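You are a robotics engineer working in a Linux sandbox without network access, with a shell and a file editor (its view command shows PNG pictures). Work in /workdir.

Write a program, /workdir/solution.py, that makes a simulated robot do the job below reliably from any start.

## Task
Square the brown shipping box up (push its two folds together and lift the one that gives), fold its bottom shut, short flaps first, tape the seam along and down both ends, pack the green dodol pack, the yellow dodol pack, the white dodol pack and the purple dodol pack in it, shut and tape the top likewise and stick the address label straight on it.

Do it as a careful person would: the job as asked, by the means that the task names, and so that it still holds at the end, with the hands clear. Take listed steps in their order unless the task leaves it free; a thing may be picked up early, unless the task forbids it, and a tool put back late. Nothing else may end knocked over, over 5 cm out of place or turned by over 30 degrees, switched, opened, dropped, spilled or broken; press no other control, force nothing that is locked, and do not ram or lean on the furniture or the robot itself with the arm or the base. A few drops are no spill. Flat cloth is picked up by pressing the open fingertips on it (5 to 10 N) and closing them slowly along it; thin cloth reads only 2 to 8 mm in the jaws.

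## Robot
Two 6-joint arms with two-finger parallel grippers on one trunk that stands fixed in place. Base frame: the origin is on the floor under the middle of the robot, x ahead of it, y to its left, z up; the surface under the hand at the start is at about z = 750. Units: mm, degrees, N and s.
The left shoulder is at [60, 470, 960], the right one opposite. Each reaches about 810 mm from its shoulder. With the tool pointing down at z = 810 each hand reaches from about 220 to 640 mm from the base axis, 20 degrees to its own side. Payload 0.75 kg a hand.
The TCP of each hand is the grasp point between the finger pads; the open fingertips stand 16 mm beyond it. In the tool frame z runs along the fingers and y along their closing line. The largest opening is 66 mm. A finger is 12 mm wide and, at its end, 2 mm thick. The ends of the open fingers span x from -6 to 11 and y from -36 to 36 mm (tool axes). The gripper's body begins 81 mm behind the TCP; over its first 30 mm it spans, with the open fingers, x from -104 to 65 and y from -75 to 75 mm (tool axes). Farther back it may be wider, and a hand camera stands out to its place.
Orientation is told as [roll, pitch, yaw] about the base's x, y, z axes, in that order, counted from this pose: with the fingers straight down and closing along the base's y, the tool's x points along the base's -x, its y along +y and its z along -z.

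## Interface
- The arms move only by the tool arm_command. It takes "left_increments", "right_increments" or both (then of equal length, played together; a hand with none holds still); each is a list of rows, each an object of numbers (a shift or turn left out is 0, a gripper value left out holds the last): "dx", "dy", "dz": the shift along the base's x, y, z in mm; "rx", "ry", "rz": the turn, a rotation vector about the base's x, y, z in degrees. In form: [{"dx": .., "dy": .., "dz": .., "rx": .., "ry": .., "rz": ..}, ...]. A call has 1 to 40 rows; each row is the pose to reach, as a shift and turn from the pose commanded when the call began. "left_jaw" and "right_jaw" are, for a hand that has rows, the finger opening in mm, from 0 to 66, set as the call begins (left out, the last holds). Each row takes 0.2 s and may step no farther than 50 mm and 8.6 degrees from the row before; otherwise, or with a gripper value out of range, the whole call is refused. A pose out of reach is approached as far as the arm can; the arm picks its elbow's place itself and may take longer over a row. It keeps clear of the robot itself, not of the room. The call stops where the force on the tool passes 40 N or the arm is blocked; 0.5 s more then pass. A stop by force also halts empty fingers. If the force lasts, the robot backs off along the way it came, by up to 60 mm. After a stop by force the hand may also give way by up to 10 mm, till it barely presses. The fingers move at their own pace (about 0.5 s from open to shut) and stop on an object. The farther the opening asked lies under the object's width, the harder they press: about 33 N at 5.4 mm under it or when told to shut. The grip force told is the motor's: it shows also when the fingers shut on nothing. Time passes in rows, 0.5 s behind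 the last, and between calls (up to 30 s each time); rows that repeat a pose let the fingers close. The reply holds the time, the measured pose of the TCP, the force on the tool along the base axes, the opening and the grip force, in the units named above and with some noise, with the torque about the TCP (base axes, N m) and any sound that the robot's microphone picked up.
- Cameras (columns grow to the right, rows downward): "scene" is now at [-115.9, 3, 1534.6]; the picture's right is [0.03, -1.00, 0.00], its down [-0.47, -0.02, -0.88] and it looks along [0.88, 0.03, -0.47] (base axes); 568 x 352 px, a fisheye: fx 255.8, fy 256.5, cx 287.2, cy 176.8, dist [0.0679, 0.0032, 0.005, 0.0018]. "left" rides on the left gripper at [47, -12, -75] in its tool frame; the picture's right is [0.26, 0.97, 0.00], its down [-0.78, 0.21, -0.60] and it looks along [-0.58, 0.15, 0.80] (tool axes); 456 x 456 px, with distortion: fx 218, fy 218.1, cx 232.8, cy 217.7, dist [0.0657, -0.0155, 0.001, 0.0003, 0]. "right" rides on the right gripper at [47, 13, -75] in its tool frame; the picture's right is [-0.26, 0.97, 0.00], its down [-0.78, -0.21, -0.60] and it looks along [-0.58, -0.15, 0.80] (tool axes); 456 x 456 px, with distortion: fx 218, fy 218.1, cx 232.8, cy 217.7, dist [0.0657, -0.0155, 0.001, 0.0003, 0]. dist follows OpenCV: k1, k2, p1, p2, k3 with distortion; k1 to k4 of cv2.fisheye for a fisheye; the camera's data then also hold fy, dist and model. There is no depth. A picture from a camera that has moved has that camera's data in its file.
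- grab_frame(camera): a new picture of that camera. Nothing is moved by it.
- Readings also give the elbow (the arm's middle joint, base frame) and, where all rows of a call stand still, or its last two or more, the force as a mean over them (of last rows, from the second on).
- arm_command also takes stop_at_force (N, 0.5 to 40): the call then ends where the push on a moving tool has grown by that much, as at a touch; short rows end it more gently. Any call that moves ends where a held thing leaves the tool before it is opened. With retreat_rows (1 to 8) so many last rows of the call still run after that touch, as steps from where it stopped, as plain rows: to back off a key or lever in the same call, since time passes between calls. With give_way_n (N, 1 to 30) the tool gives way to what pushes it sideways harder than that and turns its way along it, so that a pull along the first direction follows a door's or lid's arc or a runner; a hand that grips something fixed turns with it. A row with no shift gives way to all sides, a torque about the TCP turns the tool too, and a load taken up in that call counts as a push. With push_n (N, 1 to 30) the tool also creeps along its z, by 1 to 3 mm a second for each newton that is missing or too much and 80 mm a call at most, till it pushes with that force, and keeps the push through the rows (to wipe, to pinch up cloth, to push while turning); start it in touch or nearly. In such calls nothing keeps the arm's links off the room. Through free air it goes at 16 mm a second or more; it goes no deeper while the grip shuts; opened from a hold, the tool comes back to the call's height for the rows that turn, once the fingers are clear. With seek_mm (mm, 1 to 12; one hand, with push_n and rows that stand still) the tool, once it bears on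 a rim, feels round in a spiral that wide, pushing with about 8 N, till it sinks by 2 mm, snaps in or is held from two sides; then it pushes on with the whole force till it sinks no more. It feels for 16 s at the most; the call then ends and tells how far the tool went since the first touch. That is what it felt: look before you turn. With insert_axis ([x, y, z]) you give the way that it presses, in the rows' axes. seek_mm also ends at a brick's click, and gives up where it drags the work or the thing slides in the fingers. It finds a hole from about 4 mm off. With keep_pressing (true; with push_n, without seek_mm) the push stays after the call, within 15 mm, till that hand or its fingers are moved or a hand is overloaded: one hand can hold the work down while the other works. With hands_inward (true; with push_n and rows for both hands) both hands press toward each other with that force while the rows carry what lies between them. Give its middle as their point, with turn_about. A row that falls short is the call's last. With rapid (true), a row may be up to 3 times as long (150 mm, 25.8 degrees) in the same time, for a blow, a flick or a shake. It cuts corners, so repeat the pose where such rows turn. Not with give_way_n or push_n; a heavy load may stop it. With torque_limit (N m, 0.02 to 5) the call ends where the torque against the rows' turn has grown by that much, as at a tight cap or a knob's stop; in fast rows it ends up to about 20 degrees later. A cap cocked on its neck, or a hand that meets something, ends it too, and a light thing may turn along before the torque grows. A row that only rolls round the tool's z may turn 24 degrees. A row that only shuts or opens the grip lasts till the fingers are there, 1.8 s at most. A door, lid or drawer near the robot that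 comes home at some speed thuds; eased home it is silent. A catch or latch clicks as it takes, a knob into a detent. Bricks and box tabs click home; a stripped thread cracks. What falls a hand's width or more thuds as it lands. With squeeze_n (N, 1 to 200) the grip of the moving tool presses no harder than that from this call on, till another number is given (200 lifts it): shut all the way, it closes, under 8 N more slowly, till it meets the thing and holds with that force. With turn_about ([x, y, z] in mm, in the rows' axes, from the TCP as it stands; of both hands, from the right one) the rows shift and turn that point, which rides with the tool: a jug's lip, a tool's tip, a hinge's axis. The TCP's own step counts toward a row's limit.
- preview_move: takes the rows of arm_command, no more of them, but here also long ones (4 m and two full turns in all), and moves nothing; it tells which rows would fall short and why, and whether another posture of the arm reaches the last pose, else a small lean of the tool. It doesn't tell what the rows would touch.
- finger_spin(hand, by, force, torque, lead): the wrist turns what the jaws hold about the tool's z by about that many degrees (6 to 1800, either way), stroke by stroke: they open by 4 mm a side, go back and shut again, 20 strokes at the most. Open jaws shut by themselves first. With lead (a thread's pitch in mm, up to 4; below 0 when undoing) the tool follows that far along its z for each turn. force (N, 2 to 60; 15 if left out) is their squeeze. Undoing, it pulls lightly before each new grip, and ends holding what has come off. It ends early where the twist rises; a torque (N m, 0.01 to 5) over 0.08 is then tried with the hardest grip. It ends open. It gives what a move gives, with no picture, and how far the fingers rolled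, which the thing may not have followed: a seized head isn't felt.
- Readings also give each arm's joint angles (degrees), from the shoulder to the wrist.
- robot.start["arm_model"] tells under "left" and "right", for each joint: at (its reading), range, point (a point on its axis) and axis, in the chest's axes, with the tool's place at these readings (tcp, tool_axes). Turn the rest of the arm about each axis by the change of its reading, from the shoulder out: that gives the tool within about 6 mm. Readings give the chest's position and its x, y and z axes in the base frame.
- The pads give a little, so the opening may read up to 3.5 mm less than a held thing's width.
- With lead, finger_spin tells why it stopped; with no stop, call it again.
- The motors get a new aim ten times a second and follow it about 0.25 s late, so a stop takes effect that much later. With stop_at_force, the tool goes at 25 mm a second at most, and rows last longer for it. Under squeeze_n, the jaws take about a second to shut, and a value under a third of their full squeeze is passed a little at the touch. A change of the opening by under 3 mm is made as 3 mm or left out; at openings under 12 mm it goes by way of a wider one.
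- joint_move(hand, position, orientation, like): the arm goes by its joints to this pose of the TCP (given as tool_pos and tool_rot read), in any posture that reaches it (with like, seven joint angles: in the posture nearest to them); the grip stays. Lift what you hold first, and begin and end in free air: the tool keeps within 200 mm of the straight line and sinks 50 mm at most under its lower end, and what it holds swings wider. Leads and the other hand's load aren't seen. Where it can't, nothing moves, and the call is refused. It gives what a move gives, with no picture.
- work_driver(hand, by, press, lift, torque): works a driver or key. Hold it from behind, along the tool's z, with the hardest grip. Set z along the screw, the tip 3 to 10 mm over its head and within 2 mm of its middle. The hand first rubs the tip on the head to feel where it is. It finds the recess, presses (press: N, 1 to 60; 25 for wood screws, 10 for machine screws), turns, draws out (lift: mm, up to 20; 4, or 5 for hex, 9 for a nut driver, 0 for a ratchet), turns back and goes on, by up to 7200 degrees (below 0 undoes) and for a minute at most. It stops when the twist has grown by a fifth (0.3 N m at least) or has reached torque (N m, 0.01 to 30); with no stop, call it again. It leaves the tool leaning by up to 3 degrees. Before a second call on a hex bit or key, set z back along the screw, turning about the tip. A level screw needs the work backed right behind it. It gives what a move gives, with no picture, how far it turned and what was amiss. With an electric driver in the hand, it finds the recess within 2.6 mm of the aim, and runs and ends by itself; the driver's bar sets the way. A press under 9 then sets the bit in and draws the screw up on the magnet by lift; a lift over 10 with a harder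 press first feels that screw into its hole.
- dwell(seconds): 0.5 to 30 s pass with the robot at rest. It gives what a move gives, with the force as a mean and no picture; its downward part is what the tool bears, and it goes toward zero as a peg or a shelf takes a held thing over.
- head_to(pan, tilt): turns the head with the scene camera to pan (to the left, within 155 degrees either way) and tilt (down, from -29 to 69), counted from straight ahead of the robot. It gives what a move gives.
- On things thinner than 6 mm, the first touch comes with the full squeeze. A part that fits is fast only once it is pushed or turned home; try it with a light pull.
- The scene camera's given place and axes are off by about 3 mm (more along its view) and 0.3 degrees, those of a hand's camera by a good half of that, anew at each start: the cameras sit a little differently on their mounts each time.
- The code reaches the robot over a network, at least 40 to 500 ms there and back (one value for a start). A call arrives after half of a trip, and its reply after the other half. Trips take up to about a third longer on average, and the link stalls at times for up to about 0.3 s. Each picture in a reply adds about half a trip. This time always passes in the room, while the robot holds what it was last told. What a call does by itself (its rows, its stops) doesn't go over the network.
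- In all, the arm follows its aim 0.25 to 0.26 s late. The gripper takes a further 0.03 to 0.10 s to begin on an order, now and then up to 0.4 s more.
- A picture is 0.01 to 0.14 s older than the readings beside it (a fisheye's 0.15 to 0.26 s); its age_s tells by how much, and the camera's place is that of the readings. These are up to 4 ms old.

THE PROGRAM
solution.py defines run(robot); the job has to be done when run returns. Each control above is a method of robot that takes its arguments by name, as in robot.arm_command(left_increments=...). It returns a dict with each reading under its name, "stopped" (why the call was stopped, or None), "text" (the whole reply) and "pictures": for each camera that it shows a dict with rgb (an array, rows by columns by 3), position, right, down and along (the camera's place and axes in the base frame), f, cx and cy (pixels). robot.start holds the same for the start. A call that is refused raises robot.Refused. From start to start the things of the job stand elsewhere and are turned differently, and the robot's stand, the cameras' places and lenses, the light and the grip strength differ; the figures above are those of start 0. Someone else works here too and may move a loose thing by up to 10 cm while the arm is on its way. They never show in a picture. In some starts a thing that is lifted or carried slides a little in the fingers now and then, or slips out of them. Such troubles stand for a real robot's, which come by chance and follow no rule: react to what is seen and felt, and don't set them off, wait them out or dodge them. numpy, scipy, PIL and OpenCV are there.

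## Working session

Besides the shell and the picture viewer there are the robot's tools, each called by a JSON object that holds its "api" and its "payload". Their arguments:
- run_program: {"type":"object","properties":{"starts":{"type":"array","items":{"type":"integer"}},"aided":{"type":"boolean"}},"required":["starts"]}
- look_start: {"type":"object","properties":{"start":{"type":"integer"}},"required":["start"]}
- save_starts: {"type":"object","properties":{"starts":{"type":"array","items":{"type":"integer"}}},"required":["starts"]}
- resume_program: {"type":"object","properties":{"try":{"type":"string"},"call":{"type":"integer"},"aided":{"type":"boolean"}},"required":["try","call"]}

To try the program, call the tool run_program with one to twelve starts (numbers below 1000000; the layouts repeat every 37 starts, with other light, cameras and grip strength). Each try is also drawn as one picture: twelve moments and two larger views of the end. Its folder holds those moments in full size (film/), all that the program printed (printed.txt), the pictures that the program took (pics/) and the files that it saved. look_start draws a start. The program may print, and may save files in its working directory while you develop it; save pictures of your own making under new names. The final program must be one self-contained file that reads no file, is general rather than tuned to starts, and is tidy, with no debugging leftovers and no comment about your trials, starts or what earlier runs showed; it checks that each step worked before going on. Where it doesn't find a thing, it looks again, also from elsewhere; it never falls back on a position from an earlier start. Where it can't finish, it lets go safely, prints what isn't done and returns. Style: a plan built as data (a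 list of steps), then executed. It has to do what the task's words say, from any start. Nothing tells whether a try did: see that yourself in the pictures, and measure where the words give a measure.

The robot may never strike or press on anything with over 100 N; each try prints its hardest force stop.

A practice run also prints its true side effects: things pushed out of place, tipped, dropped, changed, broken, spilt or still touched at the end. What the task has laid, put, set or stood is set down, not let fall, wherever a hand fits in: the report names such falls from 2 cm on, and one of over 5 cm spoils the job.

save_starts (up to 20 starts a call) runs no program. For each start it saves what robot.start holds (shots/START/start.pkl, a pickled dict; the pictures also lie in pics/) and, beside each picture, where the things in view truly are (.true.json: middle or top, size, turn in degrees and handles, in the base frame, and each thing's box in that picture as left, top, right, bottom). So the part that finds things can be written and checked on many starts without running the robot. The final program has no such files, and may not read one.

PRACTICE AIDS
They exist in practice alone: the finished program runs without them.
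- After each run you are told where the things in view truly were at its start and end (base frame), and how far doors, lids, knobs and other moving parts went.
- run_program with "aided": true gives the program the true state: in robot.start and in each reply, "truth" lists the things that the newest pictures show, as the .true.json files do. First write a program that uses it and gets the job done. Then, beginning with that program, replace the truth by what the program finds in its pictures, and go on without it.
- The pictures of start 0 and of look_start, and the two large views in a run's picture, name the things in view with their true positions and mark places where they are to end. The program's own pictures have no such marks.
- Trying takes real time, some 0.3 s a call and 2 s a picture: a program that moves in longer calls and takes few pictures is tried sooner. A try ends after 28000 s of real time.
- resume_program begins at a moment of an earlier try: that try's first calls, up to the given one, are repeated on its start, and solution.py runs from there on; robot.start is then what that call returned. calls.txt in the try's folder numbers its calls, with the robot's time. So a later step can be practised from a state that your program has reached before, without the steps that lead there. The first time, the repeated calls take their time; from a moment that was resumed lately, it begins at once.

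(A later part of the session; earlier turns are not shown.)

```bash
cd /workdir && cat prog/60_paths.py
```

```text
# ---------------------------------------------------------------- the hands' paths
# Where there is a choice, a list of paths is given.

def sliding(place, goal, spots, force, leans=((0, 0), (20, -90), (20, 90), (30, -40), (30, 40))):
    """Two fingertips press on a thing at one of these spots and draw it over the bench."""
    paths = []
    for spot, (tilt, bearing), side in itertools.product(spots, leans, (1, -1)):
        start = touching(tool_axes(lean(bearing, tilt), side * lean(bearing + 90, 90)), apply(place, spot), TIP)
        way = [blend(place, goal, t) @ inv(place) @ start for t in (0.1, 0.4, 0.7, 1)]
        push = 2 * unit(way[-1][:3, 3] - start[:3, 3] + 1e-6) - force * UP
        paths.append(dict(come=[raised(start, 45), raised(start, 6)], press=[(start, push * UP)],
                          draw=[(T, push) for T in way], leave=[way[-1], raised(way[-1], 45)]))
    return paths


def steering(place, goal, hand):
    """To turn the flat box, each hand presses on its own end of it."""
    s = SIDE[hand]
    return sliding(place, goal, [(-s * x, y, 11) for x, y in ((140, 0), (140, -70), (100, -30))], 9,
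                   [(tilt, -s * bearing) for tilt, bearing in ((0, 90), (20, 90), (33, 60))])


def folds(angle, tip):
    """The left and the right fold of the lying box that is opened by `angle` and has its left fold tipped up."""
    half = (LENGTH * cos(tip) + WIDTH * cos(angle - tip)) / 2
    return vec(-half, 0, BOARD + LENGTH * sin(tip)), vec(half, 0, BOARD + WIDTH * sin(angle - tip))


def loosening(box, hand, opening, higher=0.0):
    """A fingertip pushes on each fold of the flat box, and the right fold, which gives, is lifted.

    Only a push at the height of the creases has leverage; `opening` sets that height for the finger off the bench.
    """
    s = SIDE[hand]

    def path(turn, side):
        def at(angle, force=0.0, off=0.0, down=0.0, lift=0.0):
            left, right = folds(angle, 0)
            inward = s * unit(right - left)
            fold = (left if s > 0 else right) - X * (left[0] + (LENGTH + WIDTH) / 2)
            if angle < 3 or s > 0:
                fold[2] = (opening + 4) * sin(32) + (s < 0)
            R = tool_axes(lean(90 - 90 * s + turn, 32), -side * lean(90 - 90 * s + turn, 90))
            T = touching(R, fold - s * off * X + (lift + higher) * UP, TIP - side * (opening / 2 + 2) * Y)
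            return box.place @ T, box.place[:3, :3] @ (force * inward - (down + 2 * (force > 0)) * (s > 0) * UP)

        lift = [at(angle, np.interp(angle, (10, 35), (9, 4))) for angle in (6, 12, 20, 30, 40, 48)]
        return dict(come=[at(2, off=14, lift=50), at(2, off=14, lift=12)],
                    push=[at(2, off=12, lift=3), at(2, off=3, lift=3), at(2, off=1.5, down=1), at(2, 9, down=1)],
                    lift=lift, lower=lift[::-1],
                    off=[at(2, 4), at(2), at(2, off=20, lift=3), at(2, off=20, lift=50)],
                    leave=[at(40, 2), at(30), at(24, off=12), at(24, off=25, lift=50)])

    return [path(turn, side) for turn in (0, -15, 15) for side in (1, -1)]


def squaring(box, shift, hand):
    """The hands push the two folds together and lift them, well past square, as the creases spring back.

    Meanwhile the box goes to the left by `shift`.
    """
    def path(turn, flatter, camera_in):
        def at(angle, tip, squeeze, share=1.0, lift=0.0):
            left, right = folds(angle, tip)
            slack = (unit(right - left) if squeeze >= 0 else X) * (min(angle / 23, 3) - squeeze)
            if hand == "left":
                tilt = np.interp(angle, (0, 70, 112, 140), (30, 45, 45, 38 + flatter))
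                T = touching(tool_axes(lean(turn, tilt), -lean(turn, 90)), left + UP - slack, (3, -3, 12))
            else:
                tilt = np.interp(angle, (0, 70, 112, 140), (12, -3, -3, 20)) + flatter + 6 * (not camera_in)
                T = touching(tool_axes(lean(180, tilt), Y if camera_in else -Y), right + 2.5 * UP + slack,
                             (14.5 if camera_in else -9, 0, 5))
            return box.place @ shifted(T, (-share * shift, 0, lift))

        start = box.square
        overbend = [at(angle, angle - 86, 8) for angle in np.linspace(112, 142, 5)]
        return dict(come=[at(start, 0, -12, 0, 60), at(start, 0, -12, 0, 15)],
                    grip=[at(start, 0, -12, 0), at(start, 0, 8, 0)],
                    lift=[at(start + t * (112 - start), 26 * t, 8, t) for t in np.linspace(0, 1, 13)[1:]],
                    overbend=overbend, ease=overbend[::-1] + [at(102, 13, 4), at(94, 4, 0)],
                    leave=[at(94, 2, -20), at(94, 2, -25, lift=60)])

    if hand == "left":
        return [path(turn, flatter, True) for turn in (0, -15, 15) for flatter in (0, 12)]
    return [path(0, flatter, camera_in) for camera_in in (True, False) for flatter in (0, 12)]


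def standing_up(box, goal):
    """The upper bottom flap of the lying box is pinched, and the box swung up to stand on its top flaps."""
    half = HALF_HEIGHT[0] + FLAP
    hinge = pose(None, (WIDTH / 2 * cos(box.square), -HALF_HEIGHT[0], WIDTH / 2 * sin(box.square) + BOARD / 2))

    def carried(pitch, share, lift):
        height = half * sin(pitch) + (WIDTH / 2 + BOARD) * cos(pitch) + lift
        return raised(blend(box.place, goal, share), height) @ pose(rot(X, -pitch)) @ hinge

    paths = []
    for bend, slant, side in itertools.product((0, 10), (24, 10, 35), (1, -1)):
        hold = pose(tool_axes(lean(90 + slant, 90), side * UP), (0, 22 - FLAP, 0))
        grasp = raised(box.place, box.frame[2, 3]) @ hinge @ pose(rot(X, -bend)) @ hold
        end = carried(90, 1, 0) @ hold
        paths.append(dict(come=[pitched(grasp, apply(grasp, TIP) - 55 * box.place[:3, 1], 10)], grasp=[grasp],
                          lift=[raised(grasp, 30)],
                          carry=[carried(90 * t, t, 30) @ hold for t in np.linspace(0, 1, 8)[1:]], put=[end],
                          leave=[raised(end, 55)]))
    return paths


def on_flap(wall, angle, radius, sideways=0.0):
    """In the lid's frame: a point on the outside of an upper flap, and the direction that pushes the flap shut."""
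    out = OUTWARD[wall]
    hinge = out * (WIDTH, LENGTH)[wall % 2] / 2 + UP * (HALF_HEIGHT[wall] - HALF_HEIGHT[0] - BOARD)
    face = out * cos(angle) + UP * sin(angle)
    return hinge + radius * (UP * cos(angle) - out * sin(angle)) + BOARD * face + sideways * (X, Y)[wall % 2], -face


def turning(box, goal):
    """A long flap of the standing box is pinched, and the box lifted a little and set down anew."""
    paths = []
    for wall, slant, side, half_turn in itertools.product((RIGHT, LEFT), (0, 20, -20), (1, -1), (0, 180)):
        point, inward = on_flap(wall, box.flaps[wall], FLAP - 16)
        down = cross(X, inward) * np.sign(cross(inward, X)[2])
        grasp = box.lid @ pose(tool_axes(down * cos(slant) + X * sin(slant), side * inward), point + inward * BOARD / 2)
        hold, end = inv(box.place) @ grasp, goal @ pose(rot(UP, half_turn))
        if abs(wrap(yaw_of(end) - yaw_of(box.place))) < 120:
            paths.append(dict(come=[raised(grasp, 60)], grasp=[grasp], lift=[raised(grasp, 20)],
                              carry=[raised(blend(box.place, end, t) @ hold, 20) for t in (0.25, 0.5, 0.75, 1)],
                              put=[end @ hold], leave=[raised(end @ hold, 55)]))
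    return paths


def folding(box, wall, angle, radius, tilt, force=0.0, off=0.0, sideways=0.0, camera_out=True, turn=0.0):
    """Fingertips side by side push on a flap, leaning toward the box's middle by `tilt`."""
    point, inward = on_flap(wall, angle, radius, sideways)
    out = OUTWARD[wall]
    R = rot(UP, turn) @ tool_axes(-out * sin(tilt) - UP * cos(tilt), cross(out, UP) * (1 if camera_out else -1))
    off += np.abs(inward @ R) @ (7.5, WIDE_OPEN / 2, 0)
    return box.lid @ touching(R, point - inward * off, TIP), box.lid[:3, :3] @ inward * force


OVERBENDING_OPENING = 50.0


def overbending(box, hand):
    """A short flap of the empty box is bent far in, so that it stays level afterwards.

    The hand fits between the long flaps best when it leans aside, and pushes with its lower fingertip.
    """
    wall = NEAR if hand == "left" else FAR

    def at(angle, force=0.0, off=0.0):
        tilt = np.interp(angle, (0, 70, 90, 130, 152), (50, 30, 25, 15, 10 if hand == "left" else 4))
        R = rot(X, 27) @ tool_axes(lean(0, SIDE[hand] * tilt), Y)
        point, inward = on_flap(wall, angle, 55, 15)
        T = touching(R, point - inward * (off + 7.5 * abs(R[:, 0] @ inward)), TIP - Y * OVERBENDING_OPENING / 2)
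        return box.lid @ T, box.lid[:3, :3] @ inward * force

    start = min(box.flaps[wall], 0) - 5
    return [dict(come=[raised(at(start, off=25)[0], 50), at(start, off=25)],
                 fold=[at(a, a / 32) for a in np.linspace(start, 155, 12)],
                 leave=[at(130, off=3), at(110, off=6), at(85, off=10), raised(at(85, off=10)[0], 110)])]


def pressing(box, hand, point, tilt, turn=0.0, roll=0.0, finger=0, force=0.0, camera_out=True):
    """Open fingertips press on the lid; `finger` is 1 to place the far one at the point, 0 for their middle."""
    s, side = SIDE[hand], 1 if camera_out else -1
    R = rot(UP, turn) @ rot(Y, roll) @ tool_axes(lean(-90 * s, tilt), side * s * X)
    return box.lid @ touching(R, point, TIP + side * vec(7.5, 34 * s * finger, 0)), -force * UP


def straddling(box, tilt=35, turn=62, roll=0, force=0.0, height=0.0):
    """The left hand with its far fingertip on the left flap; turned by 62 degrees it has one on each flap."""
    return pressing(box, "left", (-11, 31, height), tilt, turn, roll, 1, force)


def holding_seam(box):
    """The left hand holds both long flaps down, makes way for the gun, and then steadies the box behind it."""
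    def behind(height, force=0.0):
        return pressing(box, "left", (45, 8, height), 50, 25, force=force)

    return dict(over=[straddling(box, height=50), straddling(box, height=10)],
                hold=[straddling(box, force=26 if box.stance == "upright" else 17)],
                leave=[straddling(box), straddling(box, height=15), pressing(box, "left", (10, 90, 40), 50, 30)],
                steady=[behind(25), behind(0), behind(0, 20)], free=[behind(0), behind(30), behind(70)])


def shutting_long(box, hand):
    """A long flap is pushed shut. While the right hand holds its flap, the left one swings a finger over the seam."""
    wall = LEFT if hand == "left" else RIGHT
    start, packed = min(box.flaps[wall], 0), box.stance == "upright"
    first_spot = {"left": 0, "right": -25}[hand] if packed else -45

    def path(first_tilt, last_tilt, holding_tilt, camera_out, turn):
        def at(angle, off=0.0):
            return folding(box, wall, angle, np.interp(angle, (35, 80), (66 if packed else 50, 55)),
                           np.interp(angle, (0, 90), (first_tilt, last_tilt)), max(angle, 0) * (off == 0) / 8.5,
                           off, np.interp(angle, (50, 90), (first_spot, -45)), camera_out, turn)

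        legs = dict(come=[raised(at(start, 25)[0], 60), at(start, 25)], fold=[at(a) for a in np.linspace(start, 90, 9)])
        if hand == "left":
            return dict(legs, press=[(at(90)[0], -24 * UP)],
                        swing=[straddling(box, *turned, 7) for turned in ((45, 0, 8), (40, 30, 10), (35, 60, 10))],
                        hold=holding_seam(box)["hold"])
        hold = pressing(box, hand, (-45, -38 if holding_tilt > 50 else -48, 0), holding_tilt, turn, force=12,
                        camera_out=camera_out)
        return dict(legs, hold=[hold], leave=[hold[0], backed(raised(hold[0], 6), 10), backed(raised(hold[0], 30), 70)])

    leans = [(60, 45, 55, True), (45, 45, 48, True)] + [(42, 38, 40, False)] * (hand == "right")
    return [path(*option, turn) for turn in ((0, 8, 15) if hand == "right" else (0,)) for option in leans]


def shutting_short(box, hand):
    """The short flaps of the packed box: the right hand folds the far one, then holds both under its fingertips."""
    def near_path(last_tilt):
        def near(angle, force=0.0, off=0.0):
            return folding(box, NEAR, angle, 55, np.interp(angle, (50, 100), (48, last_tilt)), force, off, 25, False)

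        start = min(box.flaps[NEAR], 0)
        return dict(come=[raised(near(start, off=25)[0], 60), near(start, off=25)],
                    fold=[near(a, a / 15) for a in np.linspace(start, 100, 8)],
                    leave=[near(90, off=10), near(60, off=30), raised(near(0, off=25)[0], 60)])

    def far_path(turn):
        def far(angle, radius=58, force=0.0, off=0.0):
            point, inward = on_flap(FAR, angle, radius, -50 + 33 * sin(turn))
            return (box.lid @ touching(tool_axes(-UP, lean(turn, 90)), point - inward * off, TIP + 33 * Y),
                    box.lid[:3, :3] @ inward * force)

        start = min(box.flaps[FAR], 0)
        return dict(come=[raised(far(start, off=17)[0], 60), far(start, off=17)],
                    fold=[far(a, force=a / 13) for a in np.linspace(start, 90, 8)], span=[far(90, 77, 10, -2.5)],
                    press=[far(90, 77, 20, -11)], leave=[far(90, 77, off=7), far(90, 77, off=105)])

    return [near_path(tilt) for tilt in (48, 42)] if hand == "left" else [far_path(turn) for turn in (0, 8, 15)]


def flaring(box, hand):
    """The long flaps are bent outward from within, to make room for the hand."""
    s = SIDE[hand]

    def path(turn):
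        def at(across, height):
            R = rot(UP, turn) @ tool_axes(lean(-90 * s, 20), -s * X)
            return box.lid @ touching(R, (-45, s * (across - 20 * abs(sin(turn))), height), (0, 0, 16))

        return dict(come=[at(55, 115)], enter=[at(50, 95), at(50, 53)], bend=[at(80, 43), at(103, 29)],
                    leave=[at(70, 67), at(80, 120)])

    return [path(turn) for turn in (0, 10, -10, 20, -20)]


def at_corner(frame, hand, end, pitch, off=0.0, force=0.0, side=1):
    """Open fingers round the box's corner on the hand's own side, at the far (1) or the near (-1) end."""
    corner, bearing = vec(end * (LENGTH / 2 + BOARD), SIDE[hand] * (WIDTH / 2 + BOARD), 0), atan(-SIDE[hand], -end)
    inward = lean(bearing, 90)
    R = tool_axes(lean(bearing, 90 - pitch), side * cross(inward, UP))
    depth = WIDE_OPEN / 2 - off - 7.5 * abs(sin(pitch))
    return frame @ touching(R, corner + inward * depth, TIP), frame[:3, :3] @ unit(corner) * -force


def realigning(box, goal, hand):
    """Two opposite corners of the upright box are clasped, and it is slid to a place."""
    def path(pitch, side):
        def at(place, off=0.0, force=0.0, lift=0.0):
            return at_corner(raised(place @ box.frame, 8 + lift), hand, -SIDE[hand], pitch, off, force, side)

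        return dict(come=[at(box.place, 45, lift=60), at(box.place, 45), at(box.place, 12)],
                    clasp=[at(box.place), at(box.place, force=8)],
                    slide=[at(blend(box.place, goal, t), force=8) for t in (0.25, 0.5, 0.75, 1)],
                    leave=[at(goal), at(goal, 45), at(goal, 45, lift=60)])

    return [path(pitch, side) for side in (1, -1) for pitch in (42, 60, 33, 70)]


def flipping(box, landing, hand):
    """Two opposite corners are clasped, and the box is rolled over about that diagonal."""
    def at(frame, pitch, off=0.0, force=0.0):
        return at_corner(frame, hand, -SIDE[hand], pitch, off, force)

    def aloft(roll, height, yaw=-50):
        return level(392, -50, height, yaw) @ pose(rot(vec(LENGTH / 2 + BOARD, -WIDTH / 2 - BOARD, 0), roll))

    start = raised(box.middle, -17)
    end = raised(Box("upright", landing).middle, 18) @ pose(rot(X, 180))
    return [dict(come=[at(raised(start, 70), pitch, 55), at(start, pitch, 55), at(start, pitch, 12)],
                 clasp=[at(start, pitch), at(start, pitch, force=9)], lift=[at(raised(start, 48), pitch, force=9)],
                 rise=[at(aloft(0, 960, -47), pitch, force=9), at(aloft(0, 1010), 0, force=9)],
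                 roll=[at(aloft(roll, 1010), 0, force=9) for roll in range(15, 181, 15)],
                 lower=[at(raised(blend(aloft(180, end[2, 3]), end, 0.5), 100), -40, force=9),
                        at(raised(end, 20), -45, force=9)],
                 put=[at(raised(end, -4), -45, force=9)],
                 leave=[at(end, -45), at(end, -45, 50), at(raised(end, 120), -45, 60)]) for pitch in (45, 55, 30)]


# The gun's handle is gripped with the hand leaning toward the roll, so that the handle's end bears on the hand.
GUN_GRASP = pose(tool_axes(lean(0, 40), -Y), (-45, -18, 25))
GUN_SETTLED = small_move(vec(1, -7.5, 0.5, -1, 0, 6)) @ inv(GUN_GRASP)
# A push on the roller pries the fingers apart: their opening with no load, and the roller's way for each mm more.
GUN_HANDLE, ROLLER_PER_PRYING = 20.7, 6.3


def taking_gun(place):
    return [dict(come=[raised(T, 75)], grasp=[T], lift=[raised(T, 25), raised(T, 75)])
            for askew in (0, 5, -5, 10, -10) for T in [place @ pose(rot(UP, askew) @ GUN_GRASP[:3, :3], GUN_GRASP[:3, 3])]]


def putting_gun(place, in_hand):
    return [dict(come=[raised(T, 75)], lower=[raised(T, 25)], put=[raised(T, -3)], leave=[raised(T, 75)])
            for grasp in (inv(in_hand), GUN_GRASP) for turn in (0, 5, -5, 10, -10)
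            for T in [slid(place, (0, 0, turn)) @ grasp]]


def toppling(gun):
    """Shut fingers push the top of the roll over, so that a gun that stands on its edge lies flat again."""
    out, top = gun.axes[ROLL][:, 2], gun.middles[ROLL] + 32 * UP

    def path(R):
        def at(across, lift=0.0):
            return touching(R, top + across * out + lift * UP, TIP)

        return dict(come=[at(52, 60), at(52)], push=[at(-35)], leave=[at(-35, 70)])

    return [path(tool_axes(tilted, side * out)) for side in (1, -1)
            for tilted in (-UP, -UP + 0.4 * cross(out, UP), -UP - 0.4 * cross(out, UP))]


def swivelling(place, goal):
    """The gun is gripped by its handle, and turned and slid on the bench part of the way to a place."""
    share = 60 / max(60, gap(place, goal)[1])

    def path(tilt, side):
        way = [blend(place, goal, t) @ pose(tool_axes(lean(0, tilt), side * Y), GUN_GRASP[:3, 3])
               for t in np.linspace(0, share, 5)]
        return dict(come=[raised(way[0], 75)], grasp=way[:1], slide=way[1:], leave=[raised(way[-1], 75)])

    return [path(tilt, side) for tilt in (0, -20, 20, -40) for side in (1, -1)]


def taping(box, gun, aside=0.0, sunk=0.0):
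    """The roller goes up the far wall, along the seam and down the near wall; `gun` is its pose in the hand.

    It rounds each edge without pushing, or the soft arm would hook it there. `aside` steers it onto the seam;
    on the near wall the gun gives way in the grip, so that the roller lies lower than it is sent, by `sunk`.
    """
    def at(x, z, tilt, push=(0, 0), y=0):
        R = rot(Y, -tilt) @ np.column_stack([-UP, X, -Y])
        # A push toward the robot also deflects the arm to the left.
        y += aside + 1.7 * min(push[0], 0)
        return box.lid @ touching(R, (x, y, z), ROLLER) @ inv(gun), box.lid[:3, :3] @ vec(push[0], 0, push[1])

    radius = 10.0
    wall = LENGTH / 2 + BOARD + radius
    leg = [min(sunk - depth, -15) for depth in range(31, 56, 3)]
    return dict(come=[at(150, 40, 0, y=-130), at(150, -20, 0), at(145, -30, 0), at(wall + 6, -30, 0)],
                touch=[at(wall, -30, 0), at(wall, -30, 0, (-5.5, 0)), at(wall, -33, 0, (-5.5, 0))],
                start=[at(wall, z, 0, (-5.5, 0)) for z in range(-36, -58, -3)],
                up=[at(wall, -14, 0, (-5.5, 0)), at(wall, -10, 0, (-2, 0)), at(wall + 2, -6, 0), at(wall + 2, 8, 0),
                    at(wall - 2, 20, 0), at(103, 20, 0)],
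                begin=[at(103, radius, 0)] + [at(103, radius, 0, (0, -8))] * 2 + [at(35, radius, 10, (0, -8))],
                along=[at(-40, radius, 36, (0, -9), 3), at(-80, radius, 46, (0, -9), 3)],
                over=[at(-113, radius, 54, (0, -9)), at(-121, 7, 56, (0, -5)), at(-wall - 8, -2, 62),
                      at(-wall - 6, -8, 70), at(-wall, -8, 70), at(-wall, -8, 70, (7, 0)),
                      at(-wall, -15, 70, (7, 0))],
                down=[at(-wall, leg[0], 70, (7, 0))],
                end=[at(-wall, z, 70, (7, 0)) for z in leg[1:]] + [at(-wall, leg[-2], 70, (f, 0)) for f in (1, 8)],
                cut=[at(-wall, -33, 55, (4, 0))] + [at(-wall - 2, -34, tilt, (5, 0)) for tilt in range(41, 25, -3)],
                off=[at(-wall - 4, -34, 40), at(-150, -34, 40)],
                leave=[at(-160, 20, 20, y=-30), at(-160, 60, 20, y=-160)])


def bracing(hold, path):
    """A hand that presses on the box leans against the sideways pushes of another hand's path."""
    T, push = hold
    return {leg: [(T, push - 0.7 * pushing(place)[1] * (1, 1, 0)) for place in places] for leg, places in path.items()}


def pack_grasp(tilt, ahead):
    """The tool in the frame of a pack that it grips across its width."""
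    return pose(tool_axes(lean(0, tilt), Y), (ahead, 0, 30))


def taking_pack(place, grasp):
    return [dict(come=[backed(T, 70)], near=[backed(T, 34)], grasp=[T], lift=[raised(T, 12), backed(raised(T, 25), 40)])
            for half_turn in (0, 180) for T in [place @ pose(rot(UP, half_turn)) @ grasp]]


def putting_pack(place, grasp):
    return [dict(come=[backed(raised(T, 25), 40)], enter=[raised(T, 12)], put=[raised(T, -2)], leave=[backed(T, 70)])
            for half_turn in (0, 180) for T in [place @ pose(rot(UP, half_turn)) @ grasp]]


def tipping_pack(place, grasp):
    """A pack that is held on its side is set on a long edge, leaning so far that it settles flat."""
    edges = [pose(rot(X, -50 * s), (0, -s * PACK_SIZE[1] / 2, 3)) @ pose(None, (0, -s * PACK_SIZE[2] / 2, 0))
             for s in (1, -1)]
    return [path for turn in (0, 45, -45, 90) for edge in edges
            for path in putting_pack(slid(place, (0, 0, turn)), edge @ grasp)]


# Where the packs go in the box: along the seam, the layer, and how the hand leans and grips for that place.
SLOTS = dict(zip(PACK_COLOURS, ((58, 0, 25, -15), (-35, 0, 10, 15), (58, 1, 25, -15), (-35, 1, 10, 15))))


def slot_place(box, name):
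    return box.middle @ pose(None, (SLOTS[name][0], 0, SLOTS[name][1] * PACK_SIZE[2] - HALF_HEIGHT[1] + 1.5))


def packing(box, name, grasp):
    """A held pack is lowered into its place between the flaps."""
    end = slot_place(box, name) @ grasp
    over = box.lid @ pose(tool_axes(lean(0, 25), Y), (-35, 0, 130))
    way = [blend(over, end, 0.5)] if SLOTS[name][0] > 0 else [raised(end, box.lid[2, 3] + 60 - end[2, 3])]
    return [dict(come=[over], enter=way + [backed(end, 12)], put=[raised(end, -2)],
                 leave=[backed(end, 12)] + way + [over])]


LABEL_SPOT, LABEL_DABS = pose(None, (0, 36, 0)), (30, 12, -6, -22, -38, 40)
LABEL_DROOP = pose(None, (-33, 0, 0)) @ pose(rot(Y, 8)) @ pose(None, (33, 0, 0))


def label_grasp(slant, side):
    """The tool in the frame of the label that it pinches by its near end."""
    return touching(tool_axes(lean(slant, 90), side * UP), (-33, 0, 0), TIP)


def pitched(T, point, pitch):
    """A tool pose pointed down by `pitch` more, with its fingertips at `point`."""
    return touching(rot(cross(UP, T[:3, 2]), pitch) @ T[:3, :3], point, TIP)


def taking_label(feeder, grasp):
    """The label is pinched where it stands out from the feeder, and peeled off."""
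    T = feeder @ LABEL_ON_FEEDER @ grasp
    tip, ahead = apply(T, TIP), T[:3, 2]
    return dict(come=[pitched(T, tip - 52 * ahead + 18 * UP, 20)], grasp=[pitched(T, tip, 20)],
                peel=[pitched(T, tip + 25 * UP, 10), pitched(T, tip - 22 * ahead + 90 * UP, 10)])


def laying_label(box, grasp):
    """The label is laid on the lid, its far end first."""
    T = box.lid @ LABEL_SPOT @ grasp
    tip, ahead = apply(T, TIP), T[:3, 2]

    def at(forward, height, pitch=27):
        return pitched(T, tip + forward * ahead + height * UP, pitch)

    return dict(come=[at(15, 95, 30), at(15, 60, 30)], lay=[at(15, 44, 30), at(7, 28, 28), at(2, 14), at(0, 5)],
                ease=[at(0, 9)], leave=[at(-22, 9)], away=[at(-65, 45)])


def dabbing(label, spots):
    """Two fingertips press the label down at these places along it."""
    def path(R):
        def at(x, height, force=0.0):
            return label @ touching(R, (x, 0, height), TIP), -force * UP

        return dict(come=[at(spots[0], 60)], press=[at(spots[0], 10), at(spots[0], 0), at(spots[0], 0, 8)],
                    dab=[place for x in spots for place in (at(x, 10), at(x, 0), at(x, 0, 8), at(x, 0, 8), at(x, 10))],
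                    leave=[at(spots[-1], 60)])

    return [path(tool_axes(lean(bearing, tilt), side * lean(bearing + 90, 90)))
            for tilt, bearing in ((0, 0), (20, 90), (20, -90), (35, 90), (35, -90)) for side in (1, -1)]
```

```bash
cd /workdir && cat prog/50_world.py prog/90_run.py prog/96_devrun.py
```

```text
# ---------------------------------------------------------------- what the robot knows of the bench

WHOLE_BENCH, WHOLE_DECK, BENCH_DEPTH = (vec(490, -150, BENCH_Z), 560.0), (vec(0, 0, DECK_Z), 360.0), 460.0
MAP_PITCH = 3.0
BENCH_MAP = np.stack(np.meshgrid(np.arange(180, 740, MAP_PITCH), np.arange(-750, 500, MAP_PITCH), BENCH_Z,
                                 indexing="ij"), -1)[:, :, 0]
HEAD = {"pan": -12, "tilt": 52}
YAWS = dict({colour: np.arange(0, 180, 15) for colour in PACK_COLOURS},
            feeder=np.arange(-60, 61, 12), gun=np.arange(-180, 180, 12))


class World(Body):
    """The robot with its cameras, and where it last saw the things."""

    def __init__(self, robot):
        super().__init__(robot)
        start = {camera: View(picture) for camera, picture in robot.start["pictures"].items()}
        self.gains = {camera: view.gains for camera, view in start.items()}
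        self.in_tool = {hand: inv(self[hand].read_T) @ start[hand].T for hand in SIDE}
        self.head_mount = np.eye(4)
        self.box, self.box_may_be, self.places, self.shapes, self.guns_place = None, [], {}, dict(SHAPES), None
        self.attempt, self.taped = 0, None
        self.near_edge, self.bare, self.bench, self.walls, self.station = None, None, BENCH, STAND, None

    @property
    def room(self):
        return self.walls + self.bench

    @property
    def bounds(self):
        """The room for work in which the fingertips may touch the bench."""
        return self.walls + BENCH.grown(-12)

    def look(self, camera):
        view = View(self.robot.grab_frame(camera=camera)["pictures"][camera], self.gains[camera])
        self.gains[camera], view.camera, view.given = view.gains, camera, view.T
        if camera in SIDE:
            view.read_q = self[camera].solve_reading(view.given @ inv(self.in_tool[camera]), self[camera].read_q)
        self.place_camera(view)
        view.hidden = (view.covered(self["left"].solids() + self["right"].solids()) > 0.1).astype(np.float32)
        return view

    def place_camera(self, view):
        if view.camera in SIDE:
            arm = self[view.camera]
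            view.T = arm.tool(view.read_q + arm.offsets) @ self.in_tool[arm.hand] @ arm.mount
        else:
            view.T = view.given @ self.head_mount

    def things(self, *but):
        """The solids of all things that stand on the bench, but for the named ones."""
        solids = self.box.solids() if self.box and "box" not in but else NOTHING
        for name, place in self.places.items():
            if name not in but + (self["left"].holds, self["right"].holds):
                solids = solids + self.shapes[name].at(place)
        return solids

    def go_to(self, hand, goal):
        arm, other = self[hand], self[OTHER[hand]]
        if arm.clearance([goal], arm.points(), other.solids()) < 6:
            if other.push.any() or other.holds:
                raise Failed("the hands are in each other's way")
            self.rest(other.hand)
        self.travel(hand, goal, self.things() + self.room)

    def rest(self, *hands):
        for hand in hands:
            if np.abs(self[hand].aim_q - REST).max() > 5:
                self.go_to(hand, REST)

    def viewpoint(self, hand, target, distance, side=None):
        """The nearest posture from which a hand's camera looks down on a point; from that side, if one is given."""
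        arm, found = self[hand], []
        tilts, side = ((25, 40, 55), arm.shoulder - target) if side is None else ((42, 52, 32), side)
        obstacles = self.things() + self.room + self[OTHER[hand]].solids()
        for tilt, aside, roll in itertools.product(tilts, (0, -25, 25, -50, 50), (0, 60, -60, 120, -120, 180)):
            eye = target + lean(atan(side[1], side[0]) + aside, 180 - tilt) * distance
            for q in arm.postures(camera_pose(arm, eye, target, roll)):
                if joint_margin(q) > 6 and arm.clearance([q], arm.points(), obstacles) > 26:
                    found.append((15 * tilts.index(tilt) + abs(aside) / 2 + np.abs(q - arm.q).sum() / 8, q))
        if not found:
            raise Failed(f"the {hand} camera cannot get a view of {target.round()}")
        return min(found, key=lambda pair: pair[0])[1]

    def look_at(self, hand, *where):
        self.go_to(hand, self.viewpoint(hand, *where))
        return self.look(hand)

    def viewings(self, near, views):
        """The given pictures; then one with the free arms out of the way; then one from a hand."""
        yield views or [self.look("scene")]
        free = [hand for hand in SIDE if not self[hand].push.any()]
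        self.rest(*free)
        yield [self.look("scene")]
        for hand in sorted(free, key=lambda h: norm(self[h].shoulder - near))[:1]:
            yield [self.look_at(hand, near, 380)]

    def seek(self, name, guesses, views):
        """Finds a thing near its last place, else anywhere. A guess is a shape, its looseness, last place and yaws.

        Gives the number of the guess that fits best, the place and the changes of its creases.
        """
        last = guesses[0][2]
        anywhere = [WHOLE_BENCH] + [WHOLE_DECK] * (name in PACK_COLOURS)
        areas = anywhere if last is None else [None]
        for views in self.viewings(WHOLE_BENCH[0] if last is None else last[:3, 3], views):
            for area in areas:
                found = [locate(views, shaped, loose, area or (place[:3, 3], 130.0), yaws, self.things(name), self.room)
                         for shaped, loose, place, yaws in guesses]
                best = int(np.argmax([score for score, *_ in found]))
                if found[best][0]:
                    return best, *found[best][1:]
            areas = [None] * (last is not None) + anywhere
        raise Failed(f"cannot find the {name}")

    def find(self, name, *views, like=()):
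        """Finds a thing in its last shape, or in one of the given ones."""
        shapes = list(like) or [self.shapes[name]]
        guesses = [(lambda _, shape=shape: shape, np.zeros(0), self.places.get(name), YAWS[name]) for shape in shapes]
        best, self.places[name], _ = self.seek(name, guesses, views)
        self.shapes[name] = shapes[best]

    def in_place(self, name, view):
        """Whether a pack, flat or on its side, still lies where it was last seen."""
        place, known = self.places[name], view.covered(self.things(name))
        found = [option for stance in (np.eye(4), ON_ITS_SIDE)
                 for option in search(view, SHAPES[name].at(stance), place[:3, 3], 60,
                                      yaw_of(place) + np.arange(-40, 41, 8), known, self.room)]
        score, T = max(found, key=lambda option: option[0], default=(0, place))
        return score > 0.35 and alike(place, T, 12, 12)

    def find_box(self, *views, like=()):
        """Finds the box as it was last, or like one of the given ones, and measures its loose creases."""
        boxes = list(like) or [self.box]
        guesses = [(lambda change, box=box: box.bent(change).shape(), box.looseness, box.place,
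                    np.arange(-45, 46, 9) + (-90 if box.place is None else yaw_of(box.place))) for box in boxes]
        best, place, change = self.seek("box", guesses, views)
        self.box = boxes[best].bent(change).but(place=place)
        return self.box

    def find_in_hand(self, hand, *views):
        """Measures how a held thing has slid and pivoted between the fingers."""
        arm, found = self[hand], []
        for doubt, guess in ((0, np.zeros(6)), (0.05, vec(0, -8, 0, 0, 0, 6)), (0.05, vec(0, 8, 0, 0, 0, -6))):
            numbers, counts = fit_edges(views, lambda p: arm.held.at(arm.T @ small_move(p)), guess,
                                        (1.5, 8, 1.5, 5, 1, 5), self.things() + self.room, (12, 8, 4, 2))
            found.append((counts[:, 1].sum() / max(counts[:, 0].sum(), 30) - doubt, numbers))
        fit, numbers = max(found, key=lambda option: option[0])
        if fit < 0.3:
            raise Failed(f"cannot see how the {arm.holds} lies in the hand")
        arm.hold(arm.holds, small_move(numbers) @ arm.in_hand)

    def follow_roller(self):
        """Measures the box's place under the held gun; gives how far the roller is left of the seam, or 0 if unclear."""
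        arm, box = self["right"], self.box

        def model(p):
            return arm.held.at(arm.T @ small_move(p[:6])) + box.shape().at(slid(box.place, p[6:]))

        numbers, counts = fit_edges([self.look("scene"), self.look("right")], model, np.zeros(9),
                                    (4, 6, 4, 3, 2, 3, 5, 5, 2), self.things("box") + self.room, (12, 8, 4, 2))
        if (counts[:, 1] < np.maximum(0.3 * counts[:, 0], (20, 0))).any():
            return 0.0
        box.place = slid(box.place, numbers[6:])
        return apply(inv(box.lid) @ arm.T @ small_move(numbers[:6]) @ arm.in_hand, ROLLER)[1]

    def handy(self, paths, opening, name):
        """A hand that has room and reach for one of these paths."""
        for needed, hand in itertools.product((15, 4), ("right", "left")):
            if self[hand].best_path(paths, hand_points(opening), self.things(name) + self.bounds, needed):
                return hand
        raise Failed(f"neither hand has room and reach at the {name}")

    def approach(self, hand, paths, opening=None, but="box", also=NOTHING):
        """Takes a hand to the start of the best path, unless it is near there, and gives that path."""
        arm = self[hand]
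        points = hand_points(arm.opening if opening is None else opening)
        found = arm.best_path(paths, points, self.things(but) + self.bounds + also, 1)
        if not found:
            raise Failed(f"the {hand} hand has no room or no reach at the {but}")
        path, q = found
        if opening is not None and abs(arm.opening - opening) > 2:
            self.grip(hand, opening)
        if gap(arm.aim, arm.tool(q))[0] > 18 or np.abs(q - arm.aim_q).max() > 25:
            self.go_to(hand, q)
        return path

    def place_of(self, name):
        return self.box.place if name == "box" else self.places[name]

    def reach(self, name, paths_for, openings):
        """Approaches a thing with one or both hands and looks again from there, till it is where it was last seen."""
        stayed = False
        for _ in range(7):
            paths = {hand: self.approach(hand, paths_for(hand), opening, name) for hand, opening in openings.items()}
            if stayed:
                return paths
            before, views = self.place_of(name), [self.look(hand) for hand in openings]
            if name == "box":
                self.find_box(self.look("scene"), *views)
            else:
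                self.find(name, *views)
            stayed = alike(before, self.place_of(name), 8, 4)
        raise Failed(f"cannot keep track of the {name}")

    def find_bench(self, view):
        """Maps where the bench is bare, or bears one of the known things, and finds its near edge."""
        known = cv2.dilate(view.covered(self.things()), np.ones((5, 5)))
        blue, known = (sample(image, view.project(BENCH_MAP)) > 0.5 for image in (view.likeness("bench"), known))
        if blue.mean() < 0.1:
            raise Failed("cannot see the bench")
        x, y = BENCH_MAP[..., 0], BENCH_MAP[..., 1]
        self.near_edge, left_edge = x[blue.mean(1) > 0.25].min(), y[:, blue.mean(0) > 0.2].max()
        bare = cv2.medianBlur(np.uint8(blue | known), 5) * (x > self.near_edge) * (y < left_edge)
        self.bare = cv2.distanceTransform(bare, cv2.DIST_L2, 5) * MAP_PITCH
        self.bench = block("bench", (self.near_edge, -1500, 700), (1200, left_edge, BENCH_Z))
        self.walls = STAND + block("wall", (self.near_edge + BENCH_DEPTH, -1500, 700), (1200, 900, 1100))

    def bare_round(self, points):
        """How far round each point the bench is free of unknown things."""
        return sample(self.bare, (points - BENCH_MAP[0, 0])[..., 1::-1] / MAP_PITCH)


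def survey(world):
    """Takes the arms out of the way and finds all things."""
    world.call("head_to", **HEAD)
    for hand in SIDE:
        world.swing(hand, world[hand].q)
        world.travel(hand, REST, world.room + block("unknown", (220, -900, 700), (800, 600, 840)))
    view = world.look("scene")
    world.find_bench(view)
    world.find_box(view, like=[Box("lying", None, square=2.0)])
    for name in ("feeder", "gun", "green", "purple", "yellow", "white"):
        world.find(name, view)


def calibration_postures(world, arm, count):
    """Postures as unlike each other as can be from which a hand's camera sees the flat box."""
    rng, found, target = np.random.default_rng(1), [], world.box.place[:3, 3]
    obstacles, points = world.things() + world.room, hand_points(WIDE_OPEN)
    for _ in range(1500):
        eye = rng.uniform((200, -120, 950), (600, 420, 1200)) * (1, SIDE[arm.hand], 1)
        if 290 < norm(eye - target) < 600 and unit(eye - target)[2] > 0.5:
            found += [q for q in arm.postures(camera_pose(arm, eye, target, rng.uniform(-180, 180)))[:1]
                      if joint_margin(q) > 8 and q[4] > 20 and abs(q[3]) < 110
                      and arm.clearance([q], points, obstacles) > 55]
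    chosen = found[:1]
    while 0 < len(chosen) < count:
        chosen.append(max(found, key=lambda q: min(norm((q - c) * (2, 2, 2, 1, 1.5, 0.5)) for c in chosen)))
    return sorted(chosen, key=lambda q: q[5])


def fit_calibration(world, views):
    """Fits the arms' errors, the cameras' mounts and the things' places to the outlines in all pictures."""
    shapes = [world.box.shape()] + [world.shapes[name] for name in world.places]
    places = [world.box.place] + list(world.places.values())
    arm_spread = [1, 1, 1, 1.5, 1.5, 1.5] + [2.5] * 3 + [0.17, 0.17, 0.17, 1.7, 1.7, 3.5]
    spread = np.r_[0.3, 0.3, 0.3, 3, 3, 6, arm_spread * 2, [10, 10, 2] * len(places)]

    def cameras(numbers):
        world.head_mount = small_move(numbers[:6])
        for arm, own in zip(world.arms.values(), numbers[6:36].reshape(2, -1)):
            arm.adjust(own[:6], own[6:9], small_move(own[9:]))
        for view in views:
            world.place_camera(view)

    def moved(numbers):
        return [slid(place, own) for place, own in zip(places, numbers[36:].reshape(-1, 3))]

    def model(numbers):
        return sum((shape.at(place) for shape, place in zip(shapes, moved(numbers))), NOTHING)

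    numbers, _ = fit_edges(views, lambda p: shapes[0].at(moved(p)[0]), np.zeros(39), spread[:39],
                           world.things("box") + world.bench, (40, 20, 10, 5), cameras)
    numbers, counts = fit_edges(views, model, np.zeros(len(spread)), spread, world.bench, (6, 3, 1.5), cameras,
                                np.r_[numbers, np.tile(numbers[36:], len(places) - 1)])
    world.box.place, *others = moved(numbers)
    world.places = dict(zip(world.places, others))
    return counts[:, 1] / np.maximum(counts[:, 0], 1)


def calibrate(world):
    """Measures how far the arms and cameras truly lie from their readings."""
    world.rest(*SIDE)
    views = [world.look("scene")]
    world.find_box(*views)
    for hand in SIDE:
        for q in calibration_postures(world, world[hand], 8):
            world.go_to(hand, q)
            views.append(world.look(hand))
        world.rest(hand)
    views.append(world.look("scene"))
    fits = fit_calibration(world, views)
    if np.sort(fits)[2] < 0.5 or min(fits[0], fits[-1]) < 0.6:
        raise Failed("the pictures of the flat box do not agree")
    world.find_bench(views[-1])


# ---------------------------------------------------------------- the plan

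# Each step is a task and its actions. A step that goes wrong is begun anew, from what the cameras then show.
PLAN = [
    ("find the things", survey),
    ("measure the arms' errors", calibrate, choose_station),
    ("put the packs aside", put_aside),
    ("square the box up", loosen, square_up),
    ("stand the box bottom up", stand_up),
    ("fold the bottom's short flaps", fold_short_flaps),
    ("shut and tape the bottom", shut_long_flaps, tape, return_gun, check_tape),
    ("turn the box over", turn_over),
    ("open the top wide", open_wide),
    *[(f"pack the {name} pack", functools.partial(pack, name=name)) for name in PACK_COLOURS],
    ("shut and tape the top", shut_top, tape, return_gun, check_tape),
    ("lay the label on the lid", take_label, lay_label),
    ("press the label down", press_label),
]
ATTEMPTS = 6


def carry_out(world, task, actions):
    """Tries a step till it has worked; tells whether it has."""
    world.box_may_be = []
    for attempt in range(ATTEMPTS):
        try:
            world.attempt = attempt
            if attempt:
                take_stock(world)
            for action in actions:
                action(world)
            return True
        except Failed as trouble:
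            print(f"Trying to {task}: {trouble}.")
    return False


def run(robot):
    world = World(robot)
    for number, (task, *actions) in enumerate(PLAN):
        if not carry_out(world, task, actions):
            with contextlib.suppress(Failed):
                let_go(world)
            print("Not done:", "; ".join(task for task, *_ in PLAN[number:]))
            return
    print("The box is packed, taped and labelled.")


def run(robot):
    world = World(Recorder(robot))
    if STATE:
        load_state(world, STATE)
        for arm in world.arms.values(): arm.read(world.reply)
    look = World.find_box
    def find_box(self, *a, **k):
        try: return look(self, *a, **k)
        finally:
            if VERBOSE: print("   ", len(RECORD) - 1, box_report(self))
    World.find_box = find_box
    find = World.find
    def find_thing(self, name, *a, **k):
        find(self, name, *a, **k); T = self.places[name]; P = true_place(name)
        if VERBOSE and self.station is not None and P is not None and (norm(T[:2, 3] - P[:2, 3]) > 7 or abs(wrap(yaw_of(T) - yaw_of(P), 180)) > 3): print("   ", len(RECORD) - 1, name, place_error(T, P, 180))
        return T
    World.find = find_thing
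    slide_ = slide_box
    def slide_noted(w, goal, paths):
        if VERBOSE: print("    slide", list(paths), "to %.0f %.0f %.0f" % (*goal[:2, 3], yaw_of(goal)))
        slide_(w, goal, paths)
    globals()["slide_box"] = slide_noted
    in_hand = World.find_in_hand
    def find_in_hand(self, hand, *a):
        H = self[hand].in_hand; in_hand(self, hand, *a); D = self[hand].in_hand @ inv(H)
        if VERBOSE: print("   ", len(RECORD) - 1, "in hand", self[hand].holds, rotvec(D[:3, :3]), D[:3, 3])
    World.find_in_hand = find_in_hand
    follow = World.follow_roller
    def noted_roller(self):
        B = self.box.place; r = follow(self); t = true_box()
        if t and "red tape gun" in TRUTH:
            lid = level(*t[0][:2, 3], t[0][2, 3] + 51.5, wrap(yaw_of(t[0]) + 26, 180) - 26); G = true_gun(self)
            print("[y%.0f T%.0f b%.0f,%.0f]" % (r, apply(inv(lid) @ G, (141, -50, 0))[1], *apply(inv(lid), self.box.lid[:3, 3])[:2]), end="")
        return r
    World.follow_roller = noted_roller
    in_place = World.in_place
    def noted_place(self, name, view):
        ok = in_place(self, name, view)
        if not ok: print("[%d %s moved]" % (len(RECORD) - 1, name[0]), end="")
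        return ok
    World.in_place = noted_place
    try:
        if "before" in globals(): before(world)
        for index, (task, *actions) in list(enumerate(PLAN))[FIRST:UPTO]:
            t = time.process_time(); world.box_may_be = []
            for attempt in range(TRIES):
                try:
                    world.attempt = attempt
                    if attempt: take_stock(world)
                    for action in actions: action(world)
                    break
                except Failed as e:
                    print("FAILED %d@%d" % (index, len(RECORD) - 1), re.sub(r"stopped in |the force on the tool passed its limit |[(;] ?the (readings|commanded).*", "", str(e)), *["%s" % f.name for f in traceback.extract_tb(e.__traceback__)[1:3]], said(world)); save_state(world, 80 + index); world.sounds.clear()
                    for c in ("scene", "left", "right"): world.look(c)
                    print("   ", box_report(world))
            else: return
            if VERBOSE: print(index, task, "call", len(RECORD) - 1, "t %.0f" % world.reply["time_s"], said(world))
            elif attempt or world.sounds or index == 15: print("%d@%d" % (index, len(RECORD) - 1), said(world), end="; ")
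            world.sounds.clear(); save_state(world, index + 1)
        if "after" in globals(): after(world)
    except Exception: traceback.print_exc(file=sys.stdout)
```

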